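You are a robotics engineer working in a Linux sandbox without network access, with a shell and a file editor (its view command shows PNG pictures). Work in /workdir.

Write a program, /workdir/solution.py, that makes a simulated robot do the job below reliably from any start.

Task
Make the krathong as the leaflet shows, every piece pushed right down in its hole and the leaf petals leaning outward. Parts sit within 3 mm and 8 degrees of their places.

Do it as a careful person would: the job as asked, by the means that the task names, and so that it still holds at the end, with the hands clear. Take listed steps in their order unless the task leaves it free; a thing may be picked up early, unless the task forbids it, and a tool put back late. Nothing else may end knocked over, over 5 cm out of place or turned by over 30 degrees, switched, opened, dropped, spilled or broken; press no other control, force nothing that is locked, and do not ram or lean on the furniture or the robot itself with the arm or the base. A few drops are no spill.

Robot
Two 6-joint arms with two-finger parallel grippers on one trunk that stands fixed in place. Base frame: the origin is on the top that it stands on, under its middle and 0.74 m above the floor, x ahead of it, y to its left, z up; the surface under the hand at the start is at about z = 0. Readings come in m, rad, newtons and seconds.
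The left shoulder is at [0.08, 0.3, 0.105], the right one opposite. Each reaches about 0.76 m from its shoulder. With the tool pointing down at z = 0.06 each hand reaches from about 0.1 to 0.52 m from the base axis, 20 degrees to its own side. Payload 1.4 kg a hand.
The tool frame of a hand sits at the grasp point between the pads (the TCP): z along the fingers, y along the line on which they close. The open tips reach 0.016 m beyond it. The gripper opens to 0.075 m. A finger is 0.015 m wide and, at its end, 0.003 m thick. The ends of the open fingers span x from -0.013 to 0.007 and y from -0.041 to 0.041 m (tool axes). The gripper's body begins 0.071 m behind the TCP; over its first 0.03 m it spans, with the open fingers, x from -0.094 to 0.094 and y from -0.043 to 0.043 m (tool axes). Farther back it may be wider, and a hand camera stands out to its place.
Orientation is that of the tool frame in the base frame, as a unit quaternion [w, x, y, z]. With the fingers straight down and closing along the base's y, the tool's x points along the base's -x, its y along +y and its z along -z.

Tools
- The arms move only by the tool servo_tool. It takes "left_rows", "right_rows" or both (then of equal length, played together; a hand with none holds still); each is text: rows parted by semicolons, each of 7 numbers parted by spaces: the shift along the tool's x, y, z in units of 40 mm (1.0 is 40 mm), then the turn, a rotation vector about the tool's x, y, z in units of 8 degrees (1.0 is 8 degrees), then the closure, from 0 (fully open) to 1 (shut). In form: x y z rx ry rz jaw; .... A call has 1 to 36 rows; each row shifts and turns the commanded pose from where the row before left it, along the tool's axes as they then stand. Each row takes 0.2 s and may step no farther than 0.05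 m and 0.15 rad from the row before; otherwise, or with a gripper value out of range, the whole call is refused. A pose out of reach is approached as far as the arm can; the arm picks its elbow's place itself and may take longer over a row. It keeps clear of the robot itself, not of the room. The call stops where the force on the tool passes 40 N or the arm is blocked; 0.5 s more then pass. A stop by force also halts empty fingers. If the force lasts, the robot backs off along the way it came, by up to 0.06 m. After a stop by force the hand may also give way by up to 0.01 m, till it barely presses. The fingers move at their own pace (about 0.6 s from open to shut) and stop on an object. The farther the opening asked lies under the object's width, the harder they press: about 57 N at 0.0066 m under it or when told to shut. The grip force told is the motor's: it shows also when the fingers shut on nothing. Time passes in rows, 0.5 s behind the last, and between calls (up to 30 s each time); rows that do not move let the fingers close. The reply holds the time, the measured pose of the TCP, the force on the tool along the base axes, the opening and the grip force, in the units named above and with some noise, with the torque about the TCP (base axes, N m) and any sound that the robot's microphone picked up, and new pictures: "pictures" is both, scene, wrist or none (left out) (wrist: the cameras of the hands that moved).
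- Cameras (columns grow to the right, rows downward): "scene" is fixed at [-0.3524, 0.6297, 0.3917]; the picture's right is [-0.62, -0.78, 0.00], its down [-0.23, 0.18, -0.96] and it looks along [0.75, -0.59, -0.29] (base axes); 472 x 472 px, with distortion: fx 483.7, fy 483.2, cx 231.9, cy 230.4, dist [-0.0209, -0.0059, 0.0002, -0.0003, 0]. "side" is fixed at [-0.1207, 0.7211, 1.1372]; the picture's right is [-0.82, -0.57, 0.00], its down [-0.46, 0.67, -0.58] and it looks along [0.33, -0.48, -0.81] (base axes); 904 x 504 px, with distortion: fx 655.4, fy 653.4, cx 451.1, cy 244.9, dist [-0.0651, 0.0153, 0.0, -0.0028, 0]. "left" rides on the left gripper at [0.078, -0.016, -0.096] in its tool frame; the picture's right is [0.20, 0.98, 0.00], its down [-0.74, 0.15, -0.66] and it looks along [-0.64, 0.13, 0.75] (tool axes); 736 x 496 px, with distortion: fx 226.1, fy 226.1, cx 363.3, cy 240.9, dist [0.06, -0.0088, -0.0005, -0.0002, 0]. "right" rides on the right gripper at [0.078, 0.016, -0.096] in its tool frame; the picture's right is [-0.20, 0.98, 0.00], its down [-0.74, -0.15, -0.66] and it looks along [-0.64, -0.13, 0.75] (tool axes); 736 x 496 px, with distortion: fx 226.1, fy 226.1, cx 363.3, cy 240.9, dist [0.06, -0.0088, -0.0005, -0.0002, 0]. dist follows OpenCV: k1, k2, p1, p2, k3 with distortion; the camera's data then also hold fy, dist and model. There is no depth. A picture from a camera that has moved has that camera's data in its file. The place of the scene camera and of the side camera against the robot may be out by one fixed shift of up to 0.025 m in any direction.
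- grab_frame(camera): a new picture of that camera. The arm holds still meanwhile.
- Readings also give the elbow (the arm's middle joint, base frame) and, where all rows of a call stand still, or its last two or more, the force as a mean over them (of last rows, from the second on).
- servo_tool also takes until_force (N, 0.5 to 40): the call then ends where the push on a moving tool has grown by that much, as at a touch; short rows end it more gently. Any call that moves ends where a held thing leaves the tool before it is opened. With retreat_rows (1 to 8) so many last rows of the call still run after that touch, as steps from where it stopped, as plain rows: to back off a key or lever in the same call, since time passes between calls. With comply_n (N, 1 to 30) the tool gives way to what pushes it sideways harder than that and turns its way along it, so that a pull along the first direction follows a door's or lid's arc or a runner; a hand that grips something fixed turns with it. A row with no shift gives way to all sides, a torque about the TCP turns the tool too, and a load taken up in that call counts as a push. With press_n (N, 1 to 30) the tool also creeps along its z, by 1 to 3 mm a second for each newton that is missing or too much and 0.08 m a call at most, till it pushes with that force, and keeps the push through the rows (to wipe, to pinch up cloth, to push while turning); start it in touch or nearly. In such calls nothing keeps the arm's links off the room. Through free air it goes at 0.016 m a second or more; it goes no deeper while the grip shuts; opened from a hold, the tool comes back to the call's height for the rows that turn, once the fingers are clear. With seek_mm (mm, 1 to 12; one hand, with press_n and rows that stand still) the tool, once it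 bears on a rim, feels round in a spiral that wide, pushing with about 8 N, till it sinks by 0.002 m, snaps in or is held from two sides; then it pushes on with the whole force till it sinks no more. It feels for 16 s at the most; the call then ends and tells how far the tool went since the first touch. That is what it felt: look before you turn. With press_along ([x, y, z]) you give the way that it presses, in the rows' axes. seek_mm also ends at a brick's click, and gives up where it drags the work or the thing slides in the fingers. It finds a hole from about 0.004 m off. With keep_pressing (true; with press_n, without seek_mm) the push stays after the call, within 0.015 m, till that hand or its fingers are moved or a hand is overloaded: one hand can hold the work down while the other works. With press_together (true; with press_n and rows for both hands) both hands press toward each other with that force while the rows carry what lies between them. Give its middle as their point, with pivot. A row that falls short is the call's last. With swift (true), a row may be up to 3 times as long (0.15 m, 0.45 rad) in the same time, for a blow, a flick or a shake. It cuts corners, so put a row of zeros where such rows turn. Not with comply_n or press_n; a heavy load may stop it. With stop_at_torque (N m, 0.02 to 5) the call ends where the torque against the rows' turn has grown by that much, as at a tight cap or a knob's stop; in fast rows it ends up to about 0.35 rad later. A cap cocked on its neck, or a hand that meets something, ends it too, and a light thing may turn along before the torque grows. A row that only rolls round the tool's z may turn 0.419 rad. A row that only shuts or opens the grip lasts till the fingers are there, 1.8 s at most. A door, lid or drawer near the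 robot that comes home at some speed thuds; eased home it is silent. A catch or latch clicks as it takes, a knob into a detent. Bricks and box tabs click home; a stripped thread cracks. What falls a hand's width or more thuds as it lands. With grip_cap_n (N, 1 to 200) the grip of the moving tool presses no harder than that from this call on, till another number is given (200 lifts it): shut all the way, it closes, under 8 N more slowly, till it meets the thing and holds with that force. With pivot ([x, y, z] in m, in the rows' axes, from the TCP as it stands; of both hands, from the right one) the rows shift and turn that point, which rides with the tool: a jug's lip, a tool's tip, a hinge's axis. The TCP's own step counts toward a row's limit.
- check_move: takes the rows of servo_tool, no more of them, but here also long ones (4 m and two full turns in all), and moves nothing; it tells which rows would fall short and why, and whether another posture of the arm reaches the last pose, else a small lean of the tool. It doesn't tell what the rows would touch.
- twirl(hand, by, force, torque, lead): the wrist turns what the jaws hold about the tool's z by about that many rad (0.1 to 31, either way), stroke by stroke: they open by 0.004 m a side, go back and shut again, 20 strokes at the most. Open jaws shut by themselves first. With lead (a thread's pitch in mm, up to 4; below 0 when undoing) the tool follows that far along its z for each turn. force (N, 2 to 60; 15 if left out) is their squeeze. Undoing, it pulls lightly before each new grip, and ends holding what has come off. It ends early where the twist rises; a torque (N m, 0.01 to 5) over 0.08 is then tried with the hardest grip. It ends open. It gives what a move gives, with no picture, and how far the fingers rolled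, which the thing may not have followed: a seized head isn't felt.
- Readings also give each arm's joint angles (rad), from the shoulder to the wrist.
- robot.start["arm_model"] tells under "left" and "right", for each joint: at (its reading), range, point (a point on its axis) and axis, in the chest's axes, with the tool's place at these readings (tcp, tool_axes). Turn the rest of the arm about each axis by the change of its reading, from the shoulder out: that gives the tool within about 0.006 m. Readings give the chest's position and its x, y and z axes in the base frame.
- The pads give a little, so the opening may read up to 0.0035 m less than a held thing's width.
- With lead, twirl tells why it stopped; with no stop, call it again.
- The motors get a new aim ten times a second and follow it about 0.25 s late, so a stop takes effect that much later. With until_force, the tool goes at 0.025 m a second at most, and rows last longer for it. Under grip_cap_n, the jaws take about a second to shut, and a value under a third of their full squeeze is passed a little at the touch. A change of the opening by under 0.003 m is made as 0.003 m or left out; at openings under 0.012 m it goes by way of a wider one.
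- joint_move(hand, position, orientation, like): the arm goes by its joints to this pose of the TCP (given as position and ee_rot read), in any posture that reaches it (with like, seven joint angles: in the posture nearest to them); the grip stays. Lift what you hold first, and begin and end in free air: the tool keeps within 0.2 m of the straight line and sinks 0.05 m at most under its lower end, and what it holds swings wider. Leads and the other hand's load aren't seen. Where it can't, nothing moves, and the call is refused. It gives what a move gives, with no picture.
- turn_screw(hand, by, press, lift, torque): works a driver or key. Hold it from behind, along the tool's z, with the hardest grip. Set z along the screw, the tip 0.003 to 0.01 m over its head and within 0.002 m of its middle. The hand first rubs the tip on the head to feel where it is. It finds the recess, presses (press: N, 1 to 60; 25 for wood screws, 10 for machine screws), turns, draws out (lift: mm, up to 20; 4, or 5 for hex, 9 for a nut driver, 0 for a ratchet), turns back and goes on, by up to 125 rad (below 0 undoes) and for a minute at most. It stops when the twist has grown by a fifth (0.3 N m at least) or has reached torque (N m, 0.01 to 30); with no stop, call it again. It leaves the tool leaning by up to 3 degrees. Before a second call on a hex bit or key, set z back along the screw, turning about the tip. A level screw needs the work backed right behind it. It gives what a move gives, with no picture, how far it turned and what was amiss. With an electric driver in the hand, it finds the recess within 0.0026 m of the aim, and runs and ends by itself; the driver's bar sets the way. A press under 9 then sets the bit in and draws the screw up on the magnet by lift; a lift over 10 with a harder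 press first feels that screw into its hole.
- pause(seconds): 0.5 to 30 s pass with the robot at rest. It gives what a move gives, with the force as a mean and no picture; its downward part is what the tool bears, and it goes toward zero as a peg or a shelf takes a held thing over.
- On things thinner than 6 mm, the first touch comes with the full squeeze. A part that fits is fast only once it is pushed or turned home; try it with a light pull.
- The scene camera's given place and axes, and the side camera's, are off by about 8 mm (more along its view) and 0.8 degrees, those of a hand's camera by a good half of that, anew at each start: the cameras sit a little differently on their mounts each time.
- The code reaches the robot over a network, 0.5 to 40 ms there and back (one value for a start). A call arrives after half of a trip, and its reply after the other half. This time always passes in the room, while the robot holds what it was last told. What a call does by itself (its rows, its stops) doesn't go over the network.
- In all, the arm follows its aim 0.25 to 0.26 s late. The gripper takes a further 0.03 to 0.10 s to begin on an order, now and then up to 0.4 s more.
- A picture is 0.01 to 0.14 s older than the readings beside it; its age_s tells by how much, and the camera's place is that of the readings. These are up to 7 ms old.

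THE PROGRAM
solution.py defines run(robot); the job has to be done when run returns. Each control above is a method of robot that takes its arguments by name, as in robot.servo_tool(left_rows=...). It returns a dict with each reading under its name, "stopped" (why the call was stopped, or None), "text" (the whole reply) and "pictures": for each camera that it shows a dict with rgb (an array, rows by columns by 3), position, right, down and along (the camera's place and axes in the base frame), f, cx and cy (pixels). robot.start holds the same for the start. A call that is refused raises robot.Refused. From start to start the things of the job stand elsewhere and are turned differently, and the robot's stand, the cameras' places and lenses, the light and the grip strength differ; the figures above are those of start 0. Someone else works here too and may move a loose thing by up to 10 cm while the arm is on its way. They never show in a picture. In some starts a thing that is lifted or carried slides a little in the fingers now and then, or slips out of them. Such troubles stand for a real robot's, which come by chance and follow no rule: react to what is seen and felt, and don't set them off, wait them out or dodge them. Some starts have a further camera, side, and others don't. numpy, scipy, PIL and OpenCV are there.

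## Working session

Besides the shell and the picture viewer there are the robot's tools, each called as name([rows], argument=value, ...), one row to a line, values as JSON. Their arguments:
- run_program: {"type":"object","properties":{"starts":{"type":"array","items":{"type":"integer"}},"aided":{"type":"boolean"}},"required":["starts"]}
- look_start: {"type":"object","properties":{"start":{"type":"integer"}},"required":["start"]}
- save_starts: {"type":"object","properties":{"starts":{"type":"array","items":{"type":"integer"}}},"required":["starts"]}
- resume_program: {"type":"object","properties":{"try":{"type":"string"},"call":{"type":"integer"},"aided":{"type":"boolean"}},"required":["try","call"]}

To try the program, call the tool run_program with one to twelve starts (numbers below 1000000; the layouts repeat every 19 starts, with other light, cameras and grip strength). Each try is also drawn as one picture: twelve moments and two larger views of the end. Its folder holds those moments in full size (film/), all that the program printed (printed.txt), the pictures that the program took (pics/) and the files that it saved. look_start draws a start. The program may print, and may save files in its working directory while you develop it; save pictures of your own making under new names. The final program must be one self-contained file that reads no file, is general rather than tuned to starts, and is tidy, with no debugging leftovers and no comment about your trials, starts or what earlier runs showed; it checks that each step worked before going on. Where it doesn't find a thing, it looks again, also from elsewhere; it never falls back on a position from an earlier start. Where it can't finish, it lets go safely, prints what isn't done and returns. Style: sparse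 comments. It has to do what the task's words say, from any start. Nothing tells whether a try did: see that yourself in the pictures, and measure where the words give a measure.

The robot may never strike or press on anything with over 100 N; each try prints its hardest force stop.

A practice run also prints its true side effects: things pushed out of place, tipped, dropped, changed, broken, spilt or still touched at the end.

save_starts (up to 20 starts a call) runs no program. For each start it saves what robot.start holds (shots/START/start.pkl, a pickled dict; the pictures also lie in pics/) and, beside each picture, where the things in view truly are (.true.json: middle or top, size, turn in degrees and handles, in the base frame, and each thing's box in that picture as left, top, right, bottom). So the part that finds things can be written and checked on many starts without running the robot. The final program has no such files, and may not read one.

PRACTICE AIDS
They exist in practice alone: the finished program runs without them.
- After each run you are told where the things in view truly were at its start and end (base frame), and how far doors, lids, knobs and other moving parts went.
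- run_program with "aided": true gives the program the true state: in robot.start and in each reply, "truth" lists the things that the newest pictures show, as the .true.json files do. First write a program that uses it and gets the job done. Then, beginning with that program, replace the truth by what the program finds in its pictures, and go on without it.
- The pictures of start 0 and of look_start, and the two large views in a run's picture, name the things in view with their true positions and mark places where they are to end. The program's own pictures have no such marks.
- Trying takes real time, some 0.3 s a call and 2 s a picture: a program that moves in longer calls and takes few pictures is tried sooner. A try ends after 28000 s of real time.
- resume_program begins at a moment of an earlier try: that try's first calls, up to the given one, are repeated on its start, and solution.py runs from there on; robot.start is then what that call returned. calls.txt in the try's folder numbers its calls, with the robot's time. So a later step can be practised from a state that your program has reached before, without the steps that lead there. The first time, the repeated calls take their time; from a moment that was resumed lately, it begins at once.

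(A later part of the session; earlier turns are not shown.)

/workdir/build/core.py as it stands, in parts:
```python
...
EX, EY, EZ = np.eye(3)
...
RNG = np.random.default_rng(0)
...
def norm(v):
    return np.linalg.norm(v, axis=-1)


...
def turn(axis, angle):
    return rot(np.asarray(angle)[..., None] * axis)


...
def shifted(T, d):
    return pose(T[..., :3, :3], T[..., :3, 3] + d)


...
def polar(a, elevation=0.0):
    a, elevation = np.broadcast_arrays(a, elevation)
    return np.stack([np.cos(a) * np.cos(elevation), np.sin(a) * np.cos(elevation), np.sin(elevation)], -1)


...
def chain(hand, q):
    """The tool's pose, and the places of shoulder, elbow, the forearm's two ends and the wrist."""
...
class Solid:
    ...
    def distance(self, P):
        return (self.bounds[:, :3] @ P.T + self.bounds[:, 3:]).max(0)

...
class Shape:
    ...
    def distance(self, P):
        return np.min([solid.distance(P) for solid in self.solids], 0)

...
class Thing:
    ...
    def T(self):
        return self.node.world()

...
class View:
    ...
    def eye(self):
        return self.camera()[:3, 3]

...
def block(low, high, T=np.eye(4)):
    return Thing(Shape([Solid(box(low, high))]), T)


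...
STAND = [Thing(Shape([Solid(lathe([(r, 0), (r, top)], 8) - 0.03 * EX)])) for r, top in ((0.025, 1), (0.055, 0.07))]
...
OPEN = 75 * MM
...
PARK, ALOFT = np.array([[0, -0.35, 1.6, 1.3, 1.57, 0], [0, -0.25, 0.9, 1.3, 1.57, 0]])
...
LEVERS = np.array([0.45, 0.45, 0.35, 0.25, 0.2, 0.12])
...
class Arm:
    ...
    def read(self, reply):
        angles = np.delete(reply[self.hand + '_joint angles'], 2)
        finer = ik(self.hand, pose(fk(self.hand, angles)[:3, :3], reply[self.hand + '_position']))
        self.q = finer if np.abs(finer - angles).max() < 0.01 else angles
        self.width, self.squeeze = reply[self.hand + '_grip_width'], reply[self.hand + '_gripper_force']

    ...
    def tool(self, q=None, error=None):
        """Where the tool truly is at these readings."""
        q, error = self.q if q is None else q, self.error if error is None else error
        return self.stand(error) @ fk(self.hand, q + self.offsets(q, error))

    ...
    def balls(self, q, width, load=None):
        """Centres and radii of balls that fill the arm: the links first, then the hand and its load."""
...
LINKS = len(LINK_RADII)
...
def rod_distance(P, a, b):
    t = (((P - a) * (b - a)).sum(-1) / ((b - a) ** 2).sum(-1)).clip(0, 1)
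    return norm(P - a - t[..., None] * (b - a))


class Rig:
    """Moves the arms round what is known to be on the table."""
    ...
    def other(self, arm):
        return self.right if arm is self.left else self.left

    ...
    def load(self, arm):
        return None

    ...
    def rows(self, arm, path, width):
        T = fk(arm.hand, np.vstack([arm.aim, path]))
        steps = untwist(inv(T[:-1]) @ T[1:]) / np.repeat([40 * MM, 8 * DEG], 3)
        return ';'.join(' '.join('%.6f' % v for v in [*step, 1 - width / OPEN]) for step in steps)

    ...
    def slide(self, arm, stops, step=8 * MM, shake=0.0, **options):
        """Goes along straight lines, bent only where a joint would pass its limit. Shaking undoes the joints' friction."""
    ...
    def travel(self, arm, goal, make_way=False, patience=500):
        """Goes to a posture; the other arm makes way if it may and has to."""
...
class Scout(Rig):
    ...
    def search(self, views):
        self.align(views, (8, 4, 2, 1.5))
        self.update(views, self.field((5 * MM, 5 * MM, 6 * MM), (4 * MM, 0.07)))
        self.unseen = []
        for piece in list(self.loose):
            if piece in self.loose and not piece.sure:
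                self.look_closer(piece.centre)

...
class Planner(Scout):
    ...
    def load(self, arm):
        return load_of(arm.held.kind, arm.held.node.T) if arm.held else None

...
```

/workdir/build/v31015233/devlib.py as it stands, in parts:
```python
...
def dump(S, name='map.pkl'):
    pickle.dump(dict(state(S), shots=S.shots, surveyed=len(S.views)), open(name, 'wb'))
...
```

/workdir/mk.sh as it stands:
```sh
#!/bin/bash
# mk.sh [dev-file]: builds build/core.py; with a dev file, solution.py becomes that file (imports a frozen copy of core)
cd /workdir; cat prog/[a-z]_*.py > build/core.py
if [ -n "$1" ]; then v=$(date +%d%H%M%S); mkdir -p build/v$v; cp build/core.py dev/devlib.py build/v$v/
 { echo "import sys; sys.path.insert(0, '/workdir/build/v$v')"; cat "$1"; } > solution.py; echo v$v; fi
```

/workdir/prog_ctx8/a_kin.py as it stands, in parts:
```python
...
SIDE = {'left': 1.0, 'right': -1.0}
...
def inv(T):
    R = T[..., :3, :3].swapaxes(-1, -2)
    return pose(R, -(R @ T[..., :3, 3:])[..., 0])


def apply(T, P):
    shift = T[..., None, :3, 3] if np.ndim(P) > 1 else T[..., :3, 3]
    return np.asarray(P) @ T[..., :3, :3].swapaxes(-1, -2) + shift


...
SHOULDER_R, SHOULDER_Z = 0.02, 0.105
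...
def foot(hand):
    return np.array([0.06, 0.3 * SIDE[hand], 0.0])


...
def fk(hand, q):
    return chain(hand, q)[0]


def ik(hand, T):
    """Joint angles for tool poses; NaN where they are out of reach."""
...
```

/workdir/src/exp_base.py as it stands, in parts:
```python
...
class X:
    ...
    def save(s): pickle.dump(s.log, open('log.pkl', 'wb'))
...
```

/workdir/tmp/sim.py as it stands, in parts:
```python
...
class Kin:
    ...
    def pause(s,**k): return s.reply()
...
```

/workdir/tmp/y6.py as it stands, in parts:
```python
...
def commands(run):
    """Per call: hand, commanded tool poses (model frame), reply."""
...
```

```bash
cd /workdir/tmp && cat ../prog/a_kin.py | sed -n 95,175p && cat > y8.py <<'E'
from y6 import *
ev=[]
for d in sorted(glob.glob('/workdir/runs/03[56]_start*')):
    run=d.split('/')[-1]
    try: c=commands(run)
    except Exception: continue
    seen=set()
    for n,(h,P,q,why,r) in c.items():
        if why and 'meet' in why:
            k=int(re.search(r'row (\d+)',why)[1]);Q=ik(h,P[k]);key=tuple(np.round(Q,1))
            if key in seen: continue
            seen.add(key);ev.append((run,n,h,Q,q,why,r[h+'_grip_width']))
pickle.dump(ev,open('guard.pkl','wb'))
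st=pickle.load(open('/workdir/runs/036_start9/map.pkl','rb'))['start']
for run,n,h,Q,q,why,w in ev:
    a=Arm(h,st);c,rad=a.balls(Q[None],w);c=c[0];hand=c[LINKS:];T=fk(h,Q)
    own=[rod_distance(hand,foot(s),foot(s)+[.01,0,SHOULDER_Z])-.05-rad[LINKS:] for s in SIDE]+[rod_distance(hand,c[0],c[6])-.045-rad[LINKS:]];own=np.array(own);i,j=np.unravel_index(own.argmin(),own.shape)
    g=[t.distance(c[2:])-rad[2:] for t in STAND];g=np.array(g);u,v=np.unravel_index(g.argmin(),g.shape)
    print(run[-8:],n,h[0],'other' if 'other' in why else 'body ',Q,'tcp',T[:3,3],'own %.0f part%d ball'%(own.min()*1e3,i),np.round(1e3*apply(inv(T),hand[j])),'at',hand[j],'stand %.0f %d'%(g.min()*1e3,u))
E
python3 y8.py
```

```text
def wrap(a, period=2 * np.pi):
    return (a + period / 2) % period - period / 2


def heading(v):
    return np.arctan2(v[..., 1], v[..., 0])


def gap(A, B):
    return norm(A[..., :3, 3] - B[..., :3, 3]), norm(rotvec(inv(A) @ B))


def straight(A, B, step):
    """Poses along the line from A, which is left out, to B."""
    far, wide = gap(A, B)
    n = max(1, int(np.ceil(max(far, 0.15 * wide) / step)))
    return A @ twist(np.arange(1, n + 1)[:, None] / n * untwist(inv(A) @ B))


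def along(a, b, step):
    n = max(1, int(round(norm(b - a) / step)))
    return a + (b - a) * ((np.arange(n) + 0.5) / n)[:, None]


# ---------------------------------------------------------------- kinematics

Q_LOW = np.array([-2.583, -1.535, 0.45, -1.535, 0.235, -2.059])
Q_HIGH = np.array([3.019, 2.059, 3.054, 1.535, 2.906, 2.059])
UPPER, FORE, FORE_UP, WRIST, HAND, CRANK = 0.264, 0.245, 0.06, 0.074, 0.1664, 0.044
SHOULDER_R, SHOULDER_Z = 0.02, 0.105
TOOL_AT_REST = np.array([[0, 0, 1.0], [0, 1, 0], [-1, 0, 0]])


def foot(hand):
    return np.array([0.06, 0.3 * SIDE[hand], 0.0])


def chain(hand, q):
    """The tool's pose, and the places of shoulder, elbow, the forearm's two ends and the wrist."""
    s = SIDE[hand]
    R1 = turn(EZ, -s * q[..., 0])
    R3 = R1 @ turn(EY, q[..., 1] + q[..., 2] - np.pi / 2)
    R4 = R3 @ turn(EY, q[..., 3])
    R6 = R4 @ turn(EZ, s * (q[..., 4] - np.pi / 2)) @ turn(EX, -s * q[..., 5])
    shoulder = foot(hand) + R1 @ [SHOULDER_R, 0, SHOULDER_Z]
    elbow = shoulder + R1 @ turn(EY, q[..., 1]) @ [0, 0, UPPER]
    end = elbow + R3 @ [FORE, 0, FORE_UP]
    wrist = end + R4 @ [WRIST, 0, 0]
    tool = pose(R6 @ TOOL_AT_REST, wrist + R6 @ [HAND, 0, -CRANK])
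    return tool, np.stack([shoulder, elbow, elbow + R3 @ [FORE_UP, 0, FORE_UP], end, wrist], -2)


def fk(hand, q):
    return chain(hand, q)[0]


def ik(hand, T):
    """Joint angles for tool poses; NaN where they are out of reach."""
    s = SIDE[hand]
    x, z = T[..., :3, 0], T[..., :3, 2]
    w = T[..., :3, 3] - CRANK * x - HAND * z - foot(hand)
    az = heading(w)
    c, n = np.cos(az), np.sin(az)
    pitch = np.arctan2(-z[..., 2], z[..., 0] * c + z[..., 1] * n)
    yaw = np.arcsin(np.clip(z[..., 1] * c - z[..., 0] * n, -1, 1))
    r = norm(w[..., :2]) - SHOULDER_R - WRIST * np.cos(pitch)
    h = w[..., 2] - SHOULDER_Z + WRIST * np.sin(pitch)
    fore, d = np.hypot(FORE, FORE_UP), np.hypot(r, h)
    with np.errstate(invalid='ignore'):
        q2 = np.arctan2(r, h) - np.arccos((UPPER ** 2 + d ** 2 - fore ** 2) / (2 * UPPER * d))
        q3 = np.arccos((d ** 2 - UPPER ** 2 - fore ** 2) / (2 * UPPER * fore)) + np.arctan2(FORE_UP, FORE)
    up = polar(az, np.pi / 2 - pitch)
    q6 = -s * np.arctan2((x * np.cross(up, z)).sum(-1), -(x * up).sum(-1))
    return np.stack([-s * az, q2, q3, wrap(pitch - (q2 + q3 - np.pi / 2)), np.pi / 2 + s * yaw, q6], -1)


def slack(q):
    """How far the nearest joint is from its limit."""
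    return np.nan_to_num(np.minimum(q - Q_LOW, Q_HIGH - q), nan=-1.0).min(-1)

5_start2 178 l other [1.22 0.44 1.11 0.91 2.36 1.03] tcp [ 0.31 -0.14  0.23] own 141 part1 ball [  88.  -18. -110.] at [ 0.17 -0.15  0.22] stand 118 0
5_start2 646 r other [ 0.98 -0.32  1.43  1.36  2.25  1.22] tcp [ 0.27 -0.13  0.33] own 179 part2 ball [ -44.    0. -178.] at [ 0.15 -0.16  0.47] stand 133 0
5_start2 681 r other [ 1.33  0.79  1.21  0.55  1.22 -0.53] tcp [0.16 0.25 0.02] own -6 part0 ball [-80.  42. -59.] at [0.1  0.26 0.12] stand 26 3
5_start2 710 r body  [ 0.61 -0.31  2.52  1.1   1.28  0.78] tcp [ 0.1  -0.18  0.04] own 12 part2 ball [ -4. -42. -59.] at [ 0.11 -0.23  0.09] stand 19 2
5_start2 724 r other [ 1.31  0.73  1.38  0.32  1.17 -0.45] tcp [0.16 0.25 0.03] own 1 part0 ball [-80.  44. -59.] at [0.11 0.25 0.12] stand 27 3
5_start2 762 r other [ 1.33  0.89  0.78  1.06  1.49 -0.44] tcp [0.19 0.22 0.07] own 24 part0 ball [-80.  45. -59.] at [0.13 0.26 0.15] stand 80 3
5_start2 764 r other [ 1.32  0.86  0.82  1.04  1.49 -0.44] tcp [0.2  0.22 0.07] own 29 part0 ball [-80.  45. -59.] at [0.13 0.26 0.15] stand 83 0
6_start1 990 l body  [ 1.36 -0.66  2.57  1.    1.52  0.63] tcp [0.05 0.17 0.05] own 19 part2 ball [ -4.  39. -59.] at [0.08 0.21 0.1 ] stand 27 3
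6_start1 1371 r body  [-1.99 -0.06  2.44  1.34  0.74  0.54] tcp [ 0.15 -0.44  0.11] own 27 part2 ball [ -4. -51. -59.] at [ 0.09 -0.39  0.13] stand 51 2
_start14 490 l body  [-1.63 -0.41  2.41  1.33  1.05 -1.72] tcp [0.1  0.42 0.06] own 16 part2 ball [ -4. -41. -59.] at [0.07 0.39 0.12] stand 45 3
_start14 533 l body  [-1.86 -0.26  2.45  1.16  1.26  0.82] tcp [0.11 0.43 0.06] own 21 part2 ball [ -4.  43. -59.] at [0.07 0.4  0.11] stand 33 3
_start14 1339 l other [ 0.96  0.36  1.58  1.14  1.65 -1.54] tcp [0.32 0.02 0.08] own 191 part2 ball [ -44.    0. -178.] at [ 0.27 -0.    0.26] stand 135 3
_start14 1340 r other [ 0.5   0.29  1.59  0.61  0.56 -1.26] tcp [0.4  0.03 0.17] own 222 part2 ball [ -44.    0. -178.] at [ 0.41 -0.12  0.29] stand 137 2
_start16 358 r body  [-0.92 -0.93  2.41  1.34  1.43 -1.06] tcp [ 0.11 -0.39  0.11] own 1 part2 ball [ -2.  32. -46.] at [ 0.1  -0.35  0.14] stand 69 0
_start16 957 l body  [1.57 0.35 1.9  0.14 2.02 0.19] tcp [ 0.12 -0.16  0.05] own 50 part1 ball [-80. -34. -59.] at [ 0.08 -0.19  0.14] stand 11 1
6_start3 416 l body  [ 0.62 -0.88  2.75  0.64  2.02  0.45] tcp [0.23 0.24 0.05] own 5 part0 ball [  88.  -18. -110.] at [0.09 0.22 0.07] stand 38 3
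6_start3 1073 l body  [-0.85 -0.43  2.4   1.36  1.59  1.08] tcp [0.15 0.35 0.07] own -2 part2 ball [ -0.  36. -36.] at [0.12 0.34 0.11] stand 57 3
6_start3 1075 l body  [-0.81 -0.41  2.41  1.43  1.25 -1.77] tcp [0.14 0.37 0.06] own 1 part2 ball [-14. -39. -46.] at [0.11 0.35 0.12] stand 49 3
6_start3 1077 l body  [-0.8  -0.43  2.4   1.33  1.65  1.09] tcp [0.15 0.35 0.07] own 1 part2 ball [ -2.  39. -46.] at [0.12 0.35 0.12] stand 52 3
6_start3 1079 l body  [ 0.18 -0.33  2.41  1.3   1.7  -0.65] tcp [0.15 0.33 0.07] own 1 part2 ball [ -2. -39. -46.] at [0.14 0.3  0.11] stand 58 3
6_start3 1080 l body  [ 0.07 -0.35  2.4   1.32  1.63 -0.75] tcp [0.15 0.33 0.07] own 2 part2 ball [ -0. -36. -36.] at [0.13 0.31 0.11] stand 59 3
6_start3 1082 l body  [-0.38 -0.46  2.42  1.4   1.84  1.69] tcp [0.15 0.34 0.06] own -1 part2 ball [-14.  39. -46.] at [0.13 0.33 0.12] stand 55 3
6_start3 1085 l body  [-0.57 -0.48  2.34  1.46  1.75  1.38] tcp [0.15 0.34 0.09] own 1 part2 ball [  2.  33. -20.] at [0.13 0.33 0.11] stand 72 3
6_start3 1086 l body  [ 0.12 -0.34  2.44  1.28  1.74 -0.59] tcp [0.15 0.34 0.06] own -6 part2 ball [ -2. -41. -46.] at [0.13 0.3  0.11] stand 48 3
6_start5 569 l body  [ 1.62 -0.26  2.47  0.34  1.99 -0.63] tcp [0.14 0.02 0.06] own 76 part2 ball [  88.  -18. -110.] at [0.13 0.15 0.11] stand 10 0
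```

```bash
cd /workdir && cat > dev/guard.py <<'E'
from devlib import *
from core import *
from scipy.spatial.transform import Rotation as Rot
def run(robot):
    S=Rig(robot);arm=S.left;out=[];t0=time.time()
    # joint_move as a way to set the command
    def lag(tag):
        T=fk('left',arm.q);A=fk('left',arm.aim);print(tag,np.round(1e3*(T[:3,3]-A[:3,3]),1),np.round(1e3*(arm.q-arm.aim)))
    S.obstacles=lambda:STAND+[block((.1,-.7,0),(.7,.7,.12))]
    S.slide(arm,shifted(arm.tool(),.12*EZ))
    for k in range(3):
        S.travel(arm,PARK);S.slide(arm,arm.tool(PARK),shake=.8);lag('park')
        goal=PARK+[0,0,0,0,0,0]+RNG.normal(0,.02,6)*(k==2);T=fk('left',goal);t=S.robot.pause(seconds=.5)['time_s']
        r=robot.joint_move(hand='left',position=list(T[:3,3]),orientation=list(np.roll(Rot.from_matrix(T[:3,:3]).as_quat(),1)),like=list(np.insert(goal,2,0)))
        arm.read(r);arm.aim=goal;lag('jm %.1f s'%(r['time_s']-t));S.slide(arm,arm.tool(goal),shake=.8);lag('shaken')
        S.travel(arm,np.array([1.2,.3,1.2,.9,1.2,1.]));S.slide(arm,arm.tool(arm.aim),shake=.8);lag('far')
    print(r['text'][-300:])
    S.travel(arm,np.array([0,-.2,1.7,.9,1.57,0]))
    def mine(q):
        c,rad=arm.balls(q,.05);hand=c[:,LINKS:]
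        own=[rod_distance(hand,foot(s),foot(s)+[.01,0,SHOULDER_Z])-.05 for s in SIDE]+[rod_distance(hand,c[:,:1],c[:,6:7])-.045]
        g=np.min([t.distance(c[:,2:].reshape(-1,3)).reshape(len(q),-1)-rad[2:] for t in STAND[:2]],0).min(1)
        return np.minimum((np.min(own,0)-rad[LINKS:]).min(1),g),(hand[...,2]-rad[LINKS:]).min(1)
    Q=RNG.uniform([-2.2,-1.4,1.2,-.8,.3,-2],[2.3,1.0,3.0,1.5,2.85,2],(40000,6));g,low=np.concatenate([np.array(mine(Q[k:k+1000])) for k in range(0,len(Q),1000)],1)
    w=chain('left',Q)[1][:,4]-foot('left');ok=(low>0)&((w*polar(-Q[:,0])).sum(1)>.05)&(fk('left',Q)[:,2,2]<0.1)
    B=Q[ok&(g<0)&(g>-.025)];A=Q[ok&(g>.045)&(g<.09)];print(len(A),len(B))
    for n in range(900):
        b=B[RNG.integers(len(B))];a=A[np.argsort(np.abs(A-b)@LEVERS)[RNG.integers(3)]];width=RNG.choice([0,.025,.05,.075])
        first=np.array([arm.aim+(a-arm.aim)*s for s in (.25,.5,.75)])
        path=np.vstack([first,a+(b-a)*np.linspace(0,1,33)[:,None]])
        try: r=robot.check_move(left_rows=S.rows(arm,path,width))
        except robot.Refused as e: print(e);continue
        out.append((path,width,{k:v for k,v in r.items() if k not in ('text','pictures')}))
        if n<3: print(str(out[-1][2])[:400])
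    pickle.dump(out,open('guard.pkl','wb'));print(time.time()-t0)
E
./mk.sh dev/guard.py
```

```text
v31021810
```

run_program(starts=[2])

```text
start 2: the program crashed; ended at 0 s after 0 calls; force stops 0; side effects: none; picture: runs/038_start2/film.png
truly, at the start (base frame, m): krathong base middle [0.357, -0.113, 0.02], turned 82.0 degrees; marigold flower middle [0.472, -0.661, 0.019], turned 8.0 degrees; marigold flower middle [0.193, -0.48, 0.023], turned 39.0 degrees; marigold flower middle [0.183, -0.411, 0.023], turned -55.0 degrees; globe amaranth flower middle [0.343, -0.278, 0.031], turned 127.0 degrees; globe amaranth flower middle [0.288, -0.289, 0.031], turned -99.0 degrees; globe amaranth flower middle [0.318, -0.415, 0.031], turned 135.0 degrees; folded leaf petal middle [0.155, 0.261, 0.004], turned 23.0 degrees; folded leaf petal middle [0.18, 0.191, 0.006], turned -2.0 degrees; folded leaf petal middle [0.254, 0.04, 0.014], turned 120.0 degrees; folded leaf petal middle [0.3, 0.255, 0.027], turned 101.0 degrees; folded leaf petal middle [0.362, 0.195, 0.056], turned -90.0 degrees; folded leaf petal middle [0.386, 0.032, 0.012], turned -47.0 degrees; folded leaf petal middle [0.385, 0.269, 0.027], turned 92.0 degrees; folded leaf petal middle [0.447, 0.195, 0.056], turned -90.0 degrees; folded leaf petal middle [0.472, 0.07, 0.028], turned -98.0 degrees
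truly, at the end (base frame, m): krathong base middle [0.357, -0.113, 0.02], turned 82.0 degrees; marigold flower middle [0.472, -0.661, 0.019], turned 8.0 degrees; marigold flower middle [0.193, -0.48, 0.023], turned 39.0 degrees; marigold flower middle [0.183, -0.411, 0.023], turned -55.0 degrees; globe amaranth flower middle [0.343, -0.278, 0.031], turned 127.0 degrees; globe amaranth flower middle [0.288, -0.289, 0.031], turned -99.0 degrees; globe amaranth flower middle [0.318, -0.415, 0.031], turned 135.0 degrees; folded leaf petal middle [0.155, 0.261, 0.004], turned 23.0 degrees; folded leaf petal middle [0.18, 0.191, 0.006], turned -2.0 degrees; folded leaf petal middle [0.254, 0.04, 0.014], turned 120.0 degrees; folded leaf petal middle [0.3, 0.255, 0.027], turned 101.0 degrees; folded leaf petal middle [0.362, 0.195, 0.056], turned -90.0 degrees; folded leaf petal middle [0.386, 0.032, 0.012], turned -47.0 degrees; folded leaf petal middle [0.385, 0.269, 0.027], turned 92.0 degrees; folded leaf petal middle [0.447, 0.195, 0.056], turned -90.0 degrees; folded leaf petal middle [0.472, 0.07, 0.028], turned -98.0 degrees
Traceback (most recent call last):
  File "solution.py", line 11, in run
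    S.slide(arm,shifted(arm.tool(),.12*EZ))
    ~~~~~~~^^^^^^^^^^^^^^^^^^^^^^^^^^^^^^^^
  File "/workdir/build/v31021810/core.py", line 839, in slide
    raise Setback('out of reach')
core.Setback: out of reach
```

```bash
cd /workdir && sed -i "s/^    S.slide(arm,shifted(arm.tool(),.12\*EZ))/    S.slide(arm,arm.tool(S.raised(arm,arm.q,.1)))/" dev/guard.py && ./mk.sh dev/guard.py
```

```text
v31021925
```

run_program(starts=[2])

```text
start 2: the program ran to its end; ended at 94 s after 923 calls; force stops 0; side effects: none; picture: runs/039_start2/film.png
truly, at the start (base frame, m): krathong base middle [0.357, -0.113, 0.02], turned 82.0 degrees; marigold flower middle [0.472, -0.661, 0.019], turned 8.0 degrees; marigold flower middle [0.193, -0.48, 0.023], turned 39.0 degrees; marigold flower middle [0.183, -0.411, 0.023], turned -55.0 degrees; globe amaranth flower middle [0.343, -0.278, 0.031], turned 127.0 degrees; globe amaranth flower middle [0.288, -0.289, 0.031], turned -99.0 degrees; globe amaranth flower middle [0.318, -0.415, 0.031], turned 135.0 degrees; folded leaf petal middle [0.155, 0.261, 0.004], turned 23.0 degrees; folded leaf petal middle [0.18, 0.191, 0.006], turned -2.0 degrees; folded leaf petal middle [0.254, 0.04, 0.014], turned 120.0 degrees; folded leaf petal middle [0.3, 0.255, 0.027], turned 101.0 degrees; folded leaf petal middle [0.362, 0.195, 0.056], turned -90.0 degrees; folded leaf petal middle [0.386, 0.032, 0.012], turned -47.0 degrees; folded leaf petal middle [0.385, 0.269, 0.027], turned 92.0 degrees; folded leaf petal middle [0.447, 0.195, 0.056], turned -90.0 degrees; folded leaf petal middle [0.472, 0.07, 0.028], turned -98.0 degrees
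truly, at the end (base frame, m): krathong base middle [0.357, -0.113, 0.02], turned 82.0 degrees; marigold flower middle [0.472, -0.661, 0.019], turned 8.0 degrees; marigold flower middle [0.193, -0.48, 0.023], turned 39.0 degrees; marigold flower middle [0.183, -0.411, 0.023], turned -55.0 degrees; globe amaranth flower middle [0.343, -0.278, 0.031], turned 127.0 degrees; globe amaranth flower middle [0.288, -0.289, 0.031], turned -99.0 degrees; globe amaranth flower middle [0.318, -0.415, 0.031], turned 135.0 degrees; folded leaf petal middle [0.155, 0.261, 0.004], turned 23.0 degrees; folded leaf petal middle [0.18, 0.191, 0.006], turned -2.0 degrees; folded leaf petal middle [0.254, 0.04, 0.014], turned 120.0 degrees; folded leaf petal middle [0.3, 0.255, 0.027], turned 101.0 degrees; folded leaf petal middle [0.362, 0.195, 0.056], turned -90.0 degrees; folded leaf petal middle [0.386, 0.032, 0.012], turned -47.0 degrees; folded leaf petal middle [0.385, 0.269, 0.027], turned 92.0 degrees; folded leaf petal middle [0.447, 0.195, 0.056], turned -90.0 degrees; folded leaf petal middle [0.472, 0.07, 0.028], turned -98.0 degrees
park [ 0.7 -0.2  0.6] [  2.   9. -11.   8.   3.   3.]
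jm 0.7 s [ 0.7 -0.2  0.6] [  2.   9. -11.   8.   3.   3.]
shaken [0.1 0.1 0.2] [-1.  4. -4.  4. -2. -3.]
far [ 0.2 -0.  -1.4] [0. 2. 1. 1. 2. 1.]
park [0.9 0.1 0.5] [ 2.  4. -5.  1.  4.  3.]
jm 0.8 s [0.8 0.1 0.5] [ 2.  4. -4.  1.  4.  3.]
shaken [-0.  -0.4 -1.2] [ 2. -1.  5. -2.  0. -1.]
far [-0.6 -0.2 -0.8] [ 0.  1.  3. -2. -3. -0.]
park [ 0.7  0.  -0.3] [-1.  2.  0. -2. -2. -1.]
jm 0.8 s [ 1.3 -0.1  1.7] [ 4.  0. -5. -4.  7.  6.]
shaken [0.3 0.  0.3] [ 0.  5. -5.  4. -1. -4.]
far [-0.7 -0.2 -0.3] [ 2.  4. -7.  7.  3. -0.]
, 0.7]
right_moment: [0.0, -0.02, 0.0]
right_grip_width: 0.0749
right_gripper_force: 0.1
right_joint angles: [-0.848, 0.066, 0.0, 1.784, 1.288, 1.585, -0.848]
right_elbow: [0.085, -0.3279, 0.368]
chest position: [-0.0001, 0.0001, 0.105]
chest axes: [[1.0, 0.0, 0.0], [0.0, 1.0, 0.0], [0.0, 0.0, 1.0]]
2553 1223
{'stopped': None, 'left hand would fall short': "row 22, 23, 24, 25, 26, 27, 28, 29, 30, 31, 32, 33, 34, 35, 36 (row 22: the arm would meet the robot's body; short by 0.005 m and 0.017 rad; no clear posture reaches the last pose from here)"}
{'stopped': None, 'left hand would fall short': "row 31, 32, 33, 34, 35, 36 (row 31: the arm would meet the robot's body; short by 0.005 m and 0.017 rad; no clear posture reaches the last pose from here; it does with the tool turned by [0.279, -0.105, 0.436] rad about the base axes)"}
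{'stopped': None, 'every row is in reach': ''}
217.9325475692749
```

```bash
cd /workdir/tmp && cat > y9.py <<'E'
from y6 import *
data=pickle.load(open('/workdir/runs/039_start2/guard.pkl','rb'));hit,free,other=[],[],{}
for path,w,r in data:
    t=r.get('left hand would fall short')
    if not t: free+=[(*path[k],w) for k in (20,28,35)];continue
    m=re.search(r'\(row (\d+): ([^;]*)',t);k=int(m[1])-1;other[m[2][:25]]=other.get(m[2][:25],0)+1
    if k>4 and 'body' in m[2]: hit.append((*(path[k]+path[k-1])/2,w));free+=[(*path[j],w) for j in (k-3,(k+1)//2) if j>=3]
hit,free=np.array(hit),np.array(free);np.savez('guard.npz',hit=hit,free=free)
st=pickle.load(open('/workdir/runs/036_start9/map.pkl','rb'))['start'];a=Arm('left',st)
def parts(q,w):
    c,rad=a.balls(q[None],w);c=c[0];hand=c[LINKS:]
    g=np.array([rod_distance(hand,foot('left'),foot('left')+[.01,0,SHOULDER_Z])-.05,rod_distance(hand,c[0],c[6])-.045]+[t.distance(hand) for t in STAND[:2]])-rad[LINKS:]
    i,j=np.unravel_index(g.argmin(),g.shape);return g.min()*1e3,i,*(1e3*apply(inv(fk('left',q)),hand[j])),hand[j,2]*1e3
if __name__=='__main__':
  print(other,len(hit),len(free))
  R=np.array([parts(h[:6],h[6]) for h in hit])
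  for i in range(4):
    for name,sel in (('cam',R[:,2]>50),('tip',(R[:,4]>-25)),('root front',(R[:,4]<=-25)&(R[:,4]>-100)&(R[:,2]>-40)&(R[:,2]<50)),('root back',(R[:,4]<=-25)&(R[:,4]>-100)&(R[:,2]<=-40)),('motor',(R[:,4]<=-100)&(R[:,2]<50))):
        k=sel&(R[:,1]==i)
        if k.sum()>2: print(i,name,k.sum(),np.percentile(R[k,0],[0,10,50,90,100]).round(),'corr w %.2f z %.2f'%(np.corrcoef(R[k,0],hit[k,6])[0,1],np.corrcoef(R[k,0],R[k,5])[0,1]))
E
python3 y9.py
```

```text
{'the arm would meet the ro': 637, 'the arm would meet the ot': 27, 'joint 4 at its end (1 is ': 1} 497 1699
0 cam 42 [-35. -15.  -5.  18.  35.] corr w 0.08 z -0.28
0 root back 17 [-9. -3. 10. 45. 67.] corr w 0.13 z -0.42
1 cam 104 [-24. -15.  -8.   8.  43.] corr w -0.03 z -0.36
1 tip 3 [2. 2. 2. 6. 7.] corr w nan z -1.00
1 root front 63 [-1.  3. 14. 30. 71.] corr w -0.44 z 0.10
1 root back 50 [-1.  1. 10. 25. 54.] corr w 0.04 z -0.24
1 motor 51 [-10.  -7.  -2.  24.  44.] corr w 0.17 z 0.27
2 cam 28 [-35. -29. -14.   7.  10.] corr w -0.26 z -0.51
2 tip 27 [-26. -22.  -2.  27.  36.] corr w -0.18 z -0.69
2 root front 19 [-29. -11.   8.  29.  43.] corr w -0.21 z 0.18
2 root back 37 [-33. -16.   4.  17.  29.] corr w -0.28 z -0.34
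2 motor 13 [-47. -15.  21.  49.  51.] corr w 0.11 z 0.02
3 cam 9 [-6. -1. 16. 46. 66.] corr w 0.05 z 0.07
3 tip 19 [-7. -2. 18. 29. 40.] corr w -0.54 z -0.05
3 root front 3 [17. 18. 22. 32. 35.] corr w -1.00 z 0.80
3 root back 11 [ 4. 14. 20. 26. 28.] corr w -0.11 z 0.49
numpy/lib/_function_base_impl.py:3065: RuntimeWarning: invalid value encountered in divide
  c /= stddev[:, None]
numpy/lib/_function_base_impl.py:3066: RuntimeWarning: invalid value encountered in divide
  c /= stddev[None, :]
```

```bash
cd /workdir/tmp && cat > ya.py <<'E'
from y6 import *
from scipy.optimize import least_squares
d=np.load('guard.npz');hit,free=d['hit'],d['free'];allq=np.vstack([hit,free]);nh=len(hit)
q,w=allq[:,:6],allq[:,6];T,P=chain('left',q);F=foot('left');R1=turn(EZ,-q[:,0]);R2=R1@turn(EY,q[:,1])
def world(p): return np.broadcast_to(p,(len(q),3))
def in1(p): return F+R1@p
def in2(p): return P[:,0]+R2@p
def model(x,detail=False):
    H=x[:4*NH].reshape(NH,4);c=np.repeat(H[None,:,:3],len(q),0).copy();c[:,:NF,1]+=w[:,None]/2
    c=np.concatenate([c,c[:,:NF]*[1,-1,1]],1);r=np.r_[H[:,3],H[:NF,3]];c=apply(T,c)
    B=x[4*NH:].reshape(-1,7);out=[]
    for f,b in zip(FR,B): out.append(rod_distance(c,f(b[:3])[:,None],f(b[3:6])[:,None])-b[6]-r)
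    out=np.array(out).transpose(1,0,2);flat=out.reshape(len(q),-1)
    return (flat.min(1),np.unravel_index(flat.argmin(1),out.shape[1:])) if detail else flat.min(1)
fing=[[0,2,10,5],[-5,5,-15,10],[-8,12,-52,14],[-45,12,-55,14],[-82,12,-62,12]];NF=len(fing)
H0=np.array(fing+[[-10,35,-79,13],[-10,-35,-79,13],[-82,35,-79,13],[-82,-35,-79,13],[-44,0,-112,35],[-44,0,-165,35],[88,-18,-110,24],[30,-6,-118,10]])*1e-3;NH=len(H0)
FR=[world,in1,in2,world,world]
B0=np.array([[60,300,0,60,300,70,50],[20,-25,105,20,25,105,40],[0,0,30,0,0,264,40],[-30,0,0,-30,0,500,25],[-30,0,0,-30,0,60,65]])*1e-3
x0=np.r_[H0.ravel(),B0.ravel()]
def res(x):
    g=model(x)*1e3;return np.r_[g[:nh],np.minimum(g[nh:]-2,0),(x-x0)*1e3*np.r_[np.full(4*NH,.25),np.full(B0.size,.1)]]
if __name__=='__main__':
  x=x0
  for fs in (10,4): x=least_squares(res,x,loss='soft_l1',f_scale=fs,x_scale=1e-3,diff_step=None,max_nfev=25).x
  g,(bi,hi)=model(x,True);g*=1e3;np.set_printoptions(precision=0)
  print(np.percentile(g[:nh],[0,2,10,50,90,98,100]),np.percentile(g[nh:],[0,1,5]));print(np.c_[x[:4*NH].reshape(-1,4)*1e3,[((hi[:nh]==k)|(hi[:nh]==k+NH)).sum() for k in range(NH)]])
  for k,b in enumerate(x[4*NH:].reshape(-1,7)): print(b*1e3,(bi[:nh]==k).sum(),np.percentile(g[:nh][bi[:nh]==k],[0,10,50,90,100]) if (bi[:nh]==k).any() else '')
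  np.save('guardx.npy',x);np.set_printoptions(precision=2)
  for k in np.argsort(-g[:nh])[:8]: print('%.0f'%g[k],bi[k],hi[k],q[k],T[k,:3,3],P[k,4])
E
time python3 ya.py
```

```text
[-17.  -8.  -4.   0.   8.  18.  49.] [-15.  -3.   1.]
[[ -15.   31.    3.    5.   46.]
 [  15.    9.    0.   -2.   26.]
 [  -8.   12.  -52.   14.    0.]
 [ -51.   17.  -29.    9.   11.]
 [ -74.   34.  -61.    2.    5.]
 [  -9.   38.  -62.   31.   51.]
 [ -14.  -40.  -59.   30.   45.]
 [ -84.   62.  -58.   11.   37.]
 [ -89.  -64.  -66.    5.   53.]
 [ -61.    2.  -95.   38.   28.]
 [ -49.    1. -187.   38.   32.]
 [  81.  -16. -114.   17.  148.]
 [  41.  -11. -118.    9.   15.]]
[ 62. 225.  32.  58. 372.  35.  38.] 93 [-17.  -7.   0.   7.  16.]
[ 18.  -2. 102.   6.   6. 105.  47.] 196 [-7. -3.  0.  4.  9.]
[ 20.   7.  37. -27. -15. 258.  32.] 41 [-7. -4.  1.  9. 21.]
[ 30. -12.  13. -93.  35. 491.   7.] 121 [-14.  -5.   2.  13.  49.]
[ 39. -82.  -8.  -1.  18.  70.  36.] 46 [-17.  -6.   0.  11.  30.]
49 3 10 [ 2.03 -0.22  2.28  1.07  0.8   0.81] [-0.14  0.2   0.13] [-0.03  0.11  0.23]
48 3 10 [ 1.72 -0.12  2.41  0.93  2.68 -0.96] [0.2  0.1  0.14] [0.03 0.1  0.18]
47 3 10 [ 1.91 -0.18  2.08  1.43  1.04  1.91] [-0.12  0.15  0.15] [-0.01  0.1   0.27]
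30 4 5 [ 1.31  0.44  2.22 -0.68  1.08  1.47] [ 0.07 -0.19  0.07] [ 0.16 -0.05  0.12]
29 3 10 [ 2.08 -0.17  1.6   1.47  0.64 -0.33] [-0.15  0.18  0.27] [-0.05  0.1   0.39]
29 3 10 [ 2.06 -0.14  1.46  1.48  0.37 -1.22] [-0.18  0.14  0.32] [-0.05  0.1   0.41]
28 4 11 [1.63 0.56 1.6  0.53 2.48 1.03] [ 0.14 -0.17  0.05] [ 0.04 -0.13  0.18]
23 3 10 [ 1.64  0.36  2.18 -0.71  2.14 -0.81] [ 0.15 -0.19  0.1 ] [ 0.04 -0.07  0.16]
real	0m54.148s
user	0m55.999s
sys	0m3.070s
```

```bash
cd /workdir/tmp && cat > yb.py <<'E'
from y6 import *
from scipy.optimize import least_squares
d=np.load('guard.npz');hit,free=d['hit'],d['free'];allq=np.vstack([hit,free]);nh=len(hit)
q,w=allq[:,:6],allq[:,6];T,P=chain('left',q);F=foot('left');R1=turn(EZ,-q[:,0]);R2=R1@turn(EY,q[:,1])
a=Arm('left',pickle.load(open('/workdir/runs/036_start9/map.pkl','rb'))['start']);c,rad=a.balls(q,OPEN)
keep=np.r_[np.arange(LINKS-6,LINKS),LINKS+np.arange(0,c.shape[1]-LINKS,1)];c,rad=c[:,keep],rad[keep];local=apply(inv(T[0]),c[0])
def world(p): return np.broadcast_to(p,(len(q),3))
def in1(p): return F+R1@p
def in2(p): return P[:,0]+R2@p
FR=[world,in1,in2,world,world,world]
B0=np.array([[60,230,0,60,370,0,40],[20,0,30,20,0,105,45],[0,0,30,0,0,264,40],[-30,0,0,-30,0,500,25],[-30,-50,0,-30,50,0,65],[60,-370,0,60,-230,0,40]])*1e-3
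x0=np.r_[B0.ravel(),0,0,0];cam=local[:,0]>.075;cam[:6]=False;motor=(local[:,2]<-.1)&(local[:,0]<-.03);motor[:6]=False;link=np.arange(len(rad))<6
near={}
def model(x,detail=False):
    out=[];r=rad+x[-3]*cam+x[-2]*motor+x[-1]*link
    for n,(f,b) in enumerate(zip(FR,x[:-3].reshape(-1,7))):
        key=(n,*b)
        if key not in near: 
            if len(near)>14: near.pop(next(k for k in near if k[0]==n))
            near[key]=(rod_distance(c,f(b[:3])[:,None],f(b[3:6])[:,None])-b[6]).astype(np.float32)
        g=near[key]-r+(n in(1,2))*link;out.append((g.min(1),g.argmin(1)))
    g=np.array([o[0] for o in out]);k=g.argmin(0)
    return (g.min(0),k,np.array([o[1] for o in out])[k,np.arange(len(q))]) if detail else g.min(0)
def res(x):
    g=model(x)*1e3;return np.r_[g[:nh],np.minimum(g[nh:]-2,0),(x-x0)*1e3*.1]
def jac(x):
    r=res(x);return np.array([(res(x+5e-4*e)-r)/5e-4 for e in np.eye(len(x))]).T
if __name__=='__main__':
  x=x0
  for fs in (10,4): x=least_squares(res,x,jac,loss='soft_l1',f_scale=fs,x_scale=1e-3,max_nfev=12).x
  g,bi,hi=model(x,True);g*=1e3;np.set_printoptions(precision=0)
  print(np.percentile(g[:nh],[0,2,10,50,90,98,100]),np.percentile(g[nh:],[0,1,5]),x[-3:]*1e3)
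  for k,b in enumerate(x[:-3].reshape(-1,7)): print(b*1e3,(bi[:nh]==k).sum(),np.percentile(g[:nh][bi[:nh]==k],[0,10,50,90,100]) if (bi[:nh]==k).any() else '')
  np.save('guardx.npy',x);np.set_printoptions(precision=2)
  for k in np.argsort(-g[:nh])[:10]: print('%.0f'%g[k],bi[k],np.round(local[hi[k]]*1e3),c[k,hi[k]],q[k])
E
time python3 yb.py
```

```text
[-18. -10.  -4.   0.  11.  35.  53.] [-11.  -3.   2.] [-12.  -7.  -7.]
[ 71. 250. 153. -23. 246. 103.  -9.] 18 [-12.  -5.   1.  10.  17.]
[ 18.  -3.  56.  19.   0. 101.  50.] 272 [-18.  -4.   0.  19.  53.]
[  7.   6.  43. -36.  -5. 259.  41.] 36 [-8. -4.  2. 12. 17.]
[  34.    0.    7. -137.    3.  485.   17.] 129 [-17.  -4.  -0.   3.  11.]
[  -9.    7.   65. -121.   33.   17.   47.] 39 [-10.  -5.  -0.  12.  37.]
[  60. -370.   -5.  175. -178.   -7.   42.] 3 [1. 1. 2. 3. 3.]
53 1 [-80. -51. -59.] [0.06 0.43 0.05] [-0.92  0.67  2.38  1.39  2.8  -0.96]
43 1 [-80. -51. -59.] [0.06 0.42 0.06] [-1.1  -0.42  2.65  0.79  2.36 -1.67]
43 1 [-80. -51. -59.] [0.06 0.42 0.06] [-1.1  -0.42  2.65  0.79  2.36 -1.67]
37 4 [-80.  51. -59.] [0.02 0.09 0.1 ] [ 2.14 -0.52  2.7   0.88  2.57 -1.2 ]
37 4 [-80.  51. -59.] [0.02 0.09 0.1 ] [ 2.14 -0.52  2.7   0.88  2.57 -1.2 ]
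36 1 [ -4.  51. -59.] [0.09 0.19 0.11] [ 1.29 -0.21  2.34  1.13  1.45  0.69]
36 1 [  88.  -18. -110.] [0.07 0.42 0.06] [-1.74 -0.62  2.65  0.71  2.44  0.78]
36 1 [-5. 39. 14.] [0.04 0.4  0.06] [-1.92  0.02  2.2   1.41  1.72  1.68]
36 1 [  88.  -18. -110.] [0.03 0.41 0.05] [-1.91 -0.47  2.6   0.91  2.64  1.08]
35 1 [-80.  51. -59.] [0.12 0.2  0.04] [ 0.9  -0.67  2.8   0.62  1.12  1.69]
real	0m28.293s
user	0m27.001s
sys	0m3.201s
```

```bash
cd /workdir/tmp && cat > yc.py <<'E'
from yb import *
def boxd(P,b):
    e=np.abs(P-(b[:3]+b[3:6])/2)-(b[3:6]-b[:3])/2;return norm(e.clip(0))+np.minimum(e.max(-1),0)
def cyl(P,x,r,top):
    e=np.stack([norm(P[...,:2]-[x,0])-r,P[...,2]-top],-1);return norm(e.clip(0))+np.minimum(e.max(-1),0)
ca=c.copy();ca[...,1]=np.abs(ca[...,1])
prims=[('plate',[25,100,20,95],lambda b:boxd(ca,np.array([b[0],.3-b[1],-.1,b[3],.3+b[1],b[2]]))),
 ('column',[18,40,101,50],lambda b:rod_distance(c,in1([b[0],0,b[1]])[:,None],in1([b[0],0,b[2]])[:,None])-b[3]+link),
 ('upper',[7,43,-30,41],lambda b:rod_distance(c,in2([b[0],0,b[1]])[:,None],in2([b[2],0,.264])[:,None])-b[3]+link),
 ('pole',[-30,25,900],lambda b:cyl(c,*b)),('tfoot',[-30,70,90],lambda b:cyl(c,*b)),('chest',[-40,40,150,40,60],lambda b:boxd(ca,np.array([b[0],-b[1],b[4],b[3],b[1],b[2]])))]
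x0=np.r_[sum([p[1] for p in prims],[]),0,0,0]*1e-3;cache={}
def model(x,detail=False):
    out=[];r=rad+x[-3]*cam+x[-2]*motor+x[-1]*link;i=0
    for n,(_,p,f) in enumerate(prims):
        b=x[i:i+len(p)];i+=len(p);key=(n,*b)
        if key not in cache:
            if len(cache)>16: cache.pop(next(k for k in cache if k[0]==n))
            cache[key]=f(b).astype(np.float32)
        g=cache[key]-r;out.append((g.min(1),g.argmin(1)))
    g=np.array([o[0] for o in out]);k=g.argmin(0)
    return (g.min(0),k,np.array([o[1] for o in out])[k,np.arange(len(q))]) if detail else g.min(0)
def res(x):
    g=model(x)*1e3;return np.r_[g[:nh],np.minimum(g[nh:]-2,0),(x-x0)*1e3*.05]
def jac(x):
    r=res(x);return np.array([(res(x+5e-4*e)-r)/5e-4 for e in np.eye(len(x))]).T
x=x0
for fs in (20,5): x=least_squares(res,x,jac,loss='soft_l1',f_scale=fs,x_scale=1e-3,max_nfev=14).x
g,bi,hi=model(x,True);g*=1e3;np.set_printoptions(precision=0)
print(np.percentile(g[:nh],[0,2,10,50,90,98,100]),np.percentile(g[nh:],[0,1,5]),x[-3:]*1e3);i=0
for k,(name,p,_) in enumerate(prims): print(name,x[i:i+len(p)]*1e3,(bi[:nh]==k).sum(),np.percentile(g[:nh][bi[:nh]==k],[0,10,50,90,100]) if (bi[:nh]==k).any() else '');i+=len(p)
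np.set_printoptions(precision=2)
for k in np.argsort(-g[:nh])[:8]: print('%.0f'%g[k],bi[k],np.round(local[hi[k]]*1e3),c[k,hi[k]],q[k])
E
time python3 yc.py
```

```text
[-31. -13.  -5.   1.   8.  17.  30.] [-25.  -9.   1.] [-11.  -7. -14.]
plate [ 28. 102.  58.  95.] 106 [-22.  -7.   1.   7.  13.]
column [ 16. 101. 101.  52.] 204 [-7. -3.  0.  4.  8.]
upper [  5.  41. -63.  40.] 24 [-5. -3.  0.  7.  8.]
pole [-46.  14. 900.] 92 [-31. -12.   6.  17.  30.]
tfoot [-10.  44.  93.] 39 [-10.  -7.  -0.  11.  17.]
chest [-40.   9. 141.  10.  60.] 32 [-9. -5.  1.  6. 13.]
30 3 [ -4. -51. -59.] [0.   0.02 0.47] [ 2.05 -0.48  1.7   0.76  2.62  1.8 ]
30 3 [-59. -49. -46.] [-0.06  0.05  0.49] [ 2.27 -0.42  1.43  1.01  1.93  1.8 ]
26 3 [ -4.  51. -59.] [-0.06  0.05  0.51] [ 2.   -0.46  1.47  0.61  0.97 -0.57]
21 3 [  88.  -18. -110.] [0.   0.01 0.18] [ 1.61 -0.35  2.17  0.42  2.33  0.95]
21 3 [  2.  44. -20.] [-0.06  0.04  0.39] [ 2.11 -0.52  1.64  0.95  1.34 -0.93]
21 3 [  2.  44. -20.] [-0.06  0.04  0.39] [ 2.11 -0.52  1.64  0.95  1.34 -0.93]
20 3 [ -81.  -40. -166.] [0.01 0.04 0.23] [ 1.76 -0.22  2.29  1.01  2.66  0.14]
18 3 [ -81.  -40. -166.] [-0.06  0.07  0.28] [ 2.03 -0.32  2.21  0.95  2.63  1.88]
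real	0m21.990s
user	0m22.202s
sys	0m1.906s
```

```bash
cd /workdir/tmp && cat > yd.py <<'E'
from y6 import *
a=Arm('left',pickle.load(open('/workdir/runs/036_start9/map.pkl','rb'))['start'])
def boxd(P,lo,hi):
    e=np.abs(P-(lo+hi)/2)-(hi-lo)/2;return norm(e.clip(0))+np.minimum(e.max(-1),0)
def own(q,w):
    c,rad=a.balls(q[None],w);c,rad=c[0,LINKS:],rad[LINKS:];T,P=chain('left',q);loc=apply(inv(T),c);rad=rad-.011*(loc[:,0]>.075)-.007*((loc[:,2]<-.1)&(loc[:,0]<-.03));R2=turn(EZ,-q[0])@turn(EY,q[1])
    g=[boxd(c*[1,1,1],np.array([.028,.198,-.1]),np.array([.095,.402,.058])),norm(c-foot('left')-turn(EZ,-q[0])@[.016,0,.101])-.052,rod_distance(c,P[0]+R2@[.005,0,.041],P[0]+R2@[-.063,0,.264])-.04]
    return np.round(1e3*(np.array(g)-rad).min(1))
for run,n,h,Q,q,why,w in pickle.load(open('guard.pkl','rb')):
    if 'body' in why: print(run[-8:],n,'w%.0f'%(w*1e3),own(Q,w),own(Q,OPEN),re.search(r'short by (\S+)',why)[1])
E
python3 yd.py
```

```text
5_start2 710 w57 [-10.   8.  38.] [-14.   0.  33.] 0.014
6_start1 990 w51 [-1. 16. 47.] [-8. 10. 47.] 0.008
6_start1 1371 w75 [ 7. 25. 31.] [ 7. 25. 31.] 0.004
_start14 490 w55 [-2. 13. 35.] [-3.  4. 25.] 0.005
_start14 533 w58 [-5. 18. 40.] [-10.   9.  33.] 0.002
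_start16 358 w40 [30. -0. 18.] [ 25. -14.   3.] 0.006
_start16 957 w40 [228. 266. 264.] [228. 266. 264.] 0.005
6_start3 416 w63 [-5.  9. 53.] [-5.  9. 53.] 0.004
6_start3 1073 w54 [21. -5. 11.] [ 12. -15.   1.] 0.008
6_start3 1075 w54 [15. -1. 16.] [  7. -11.   5.] 0.005
6_start3 1077 w54 [20. -1. 16.] [ 11. -11.   6.] 0.003
6_start3 1079 w54 [30. -1. 18.] [22. -9. 11.] 0.004
6_start3 1080 w54 [30. -1. 17.] [ 22. -10.   9.] 0.006
6_start3 1082 w54 [26. -3. 16.] [ 17. -13.   5.] 0.006
6_start3 1085 w54 [30. -2. 13.] [ 26. -12.   3.] 0.002
6_start3 1086 w59 [22. -9. 14.] [ 17. -14.  10.] 0.006
6_start5 569 w75 [ 66.  84. 101.] [ 66.  84. 101.] 0.008
```

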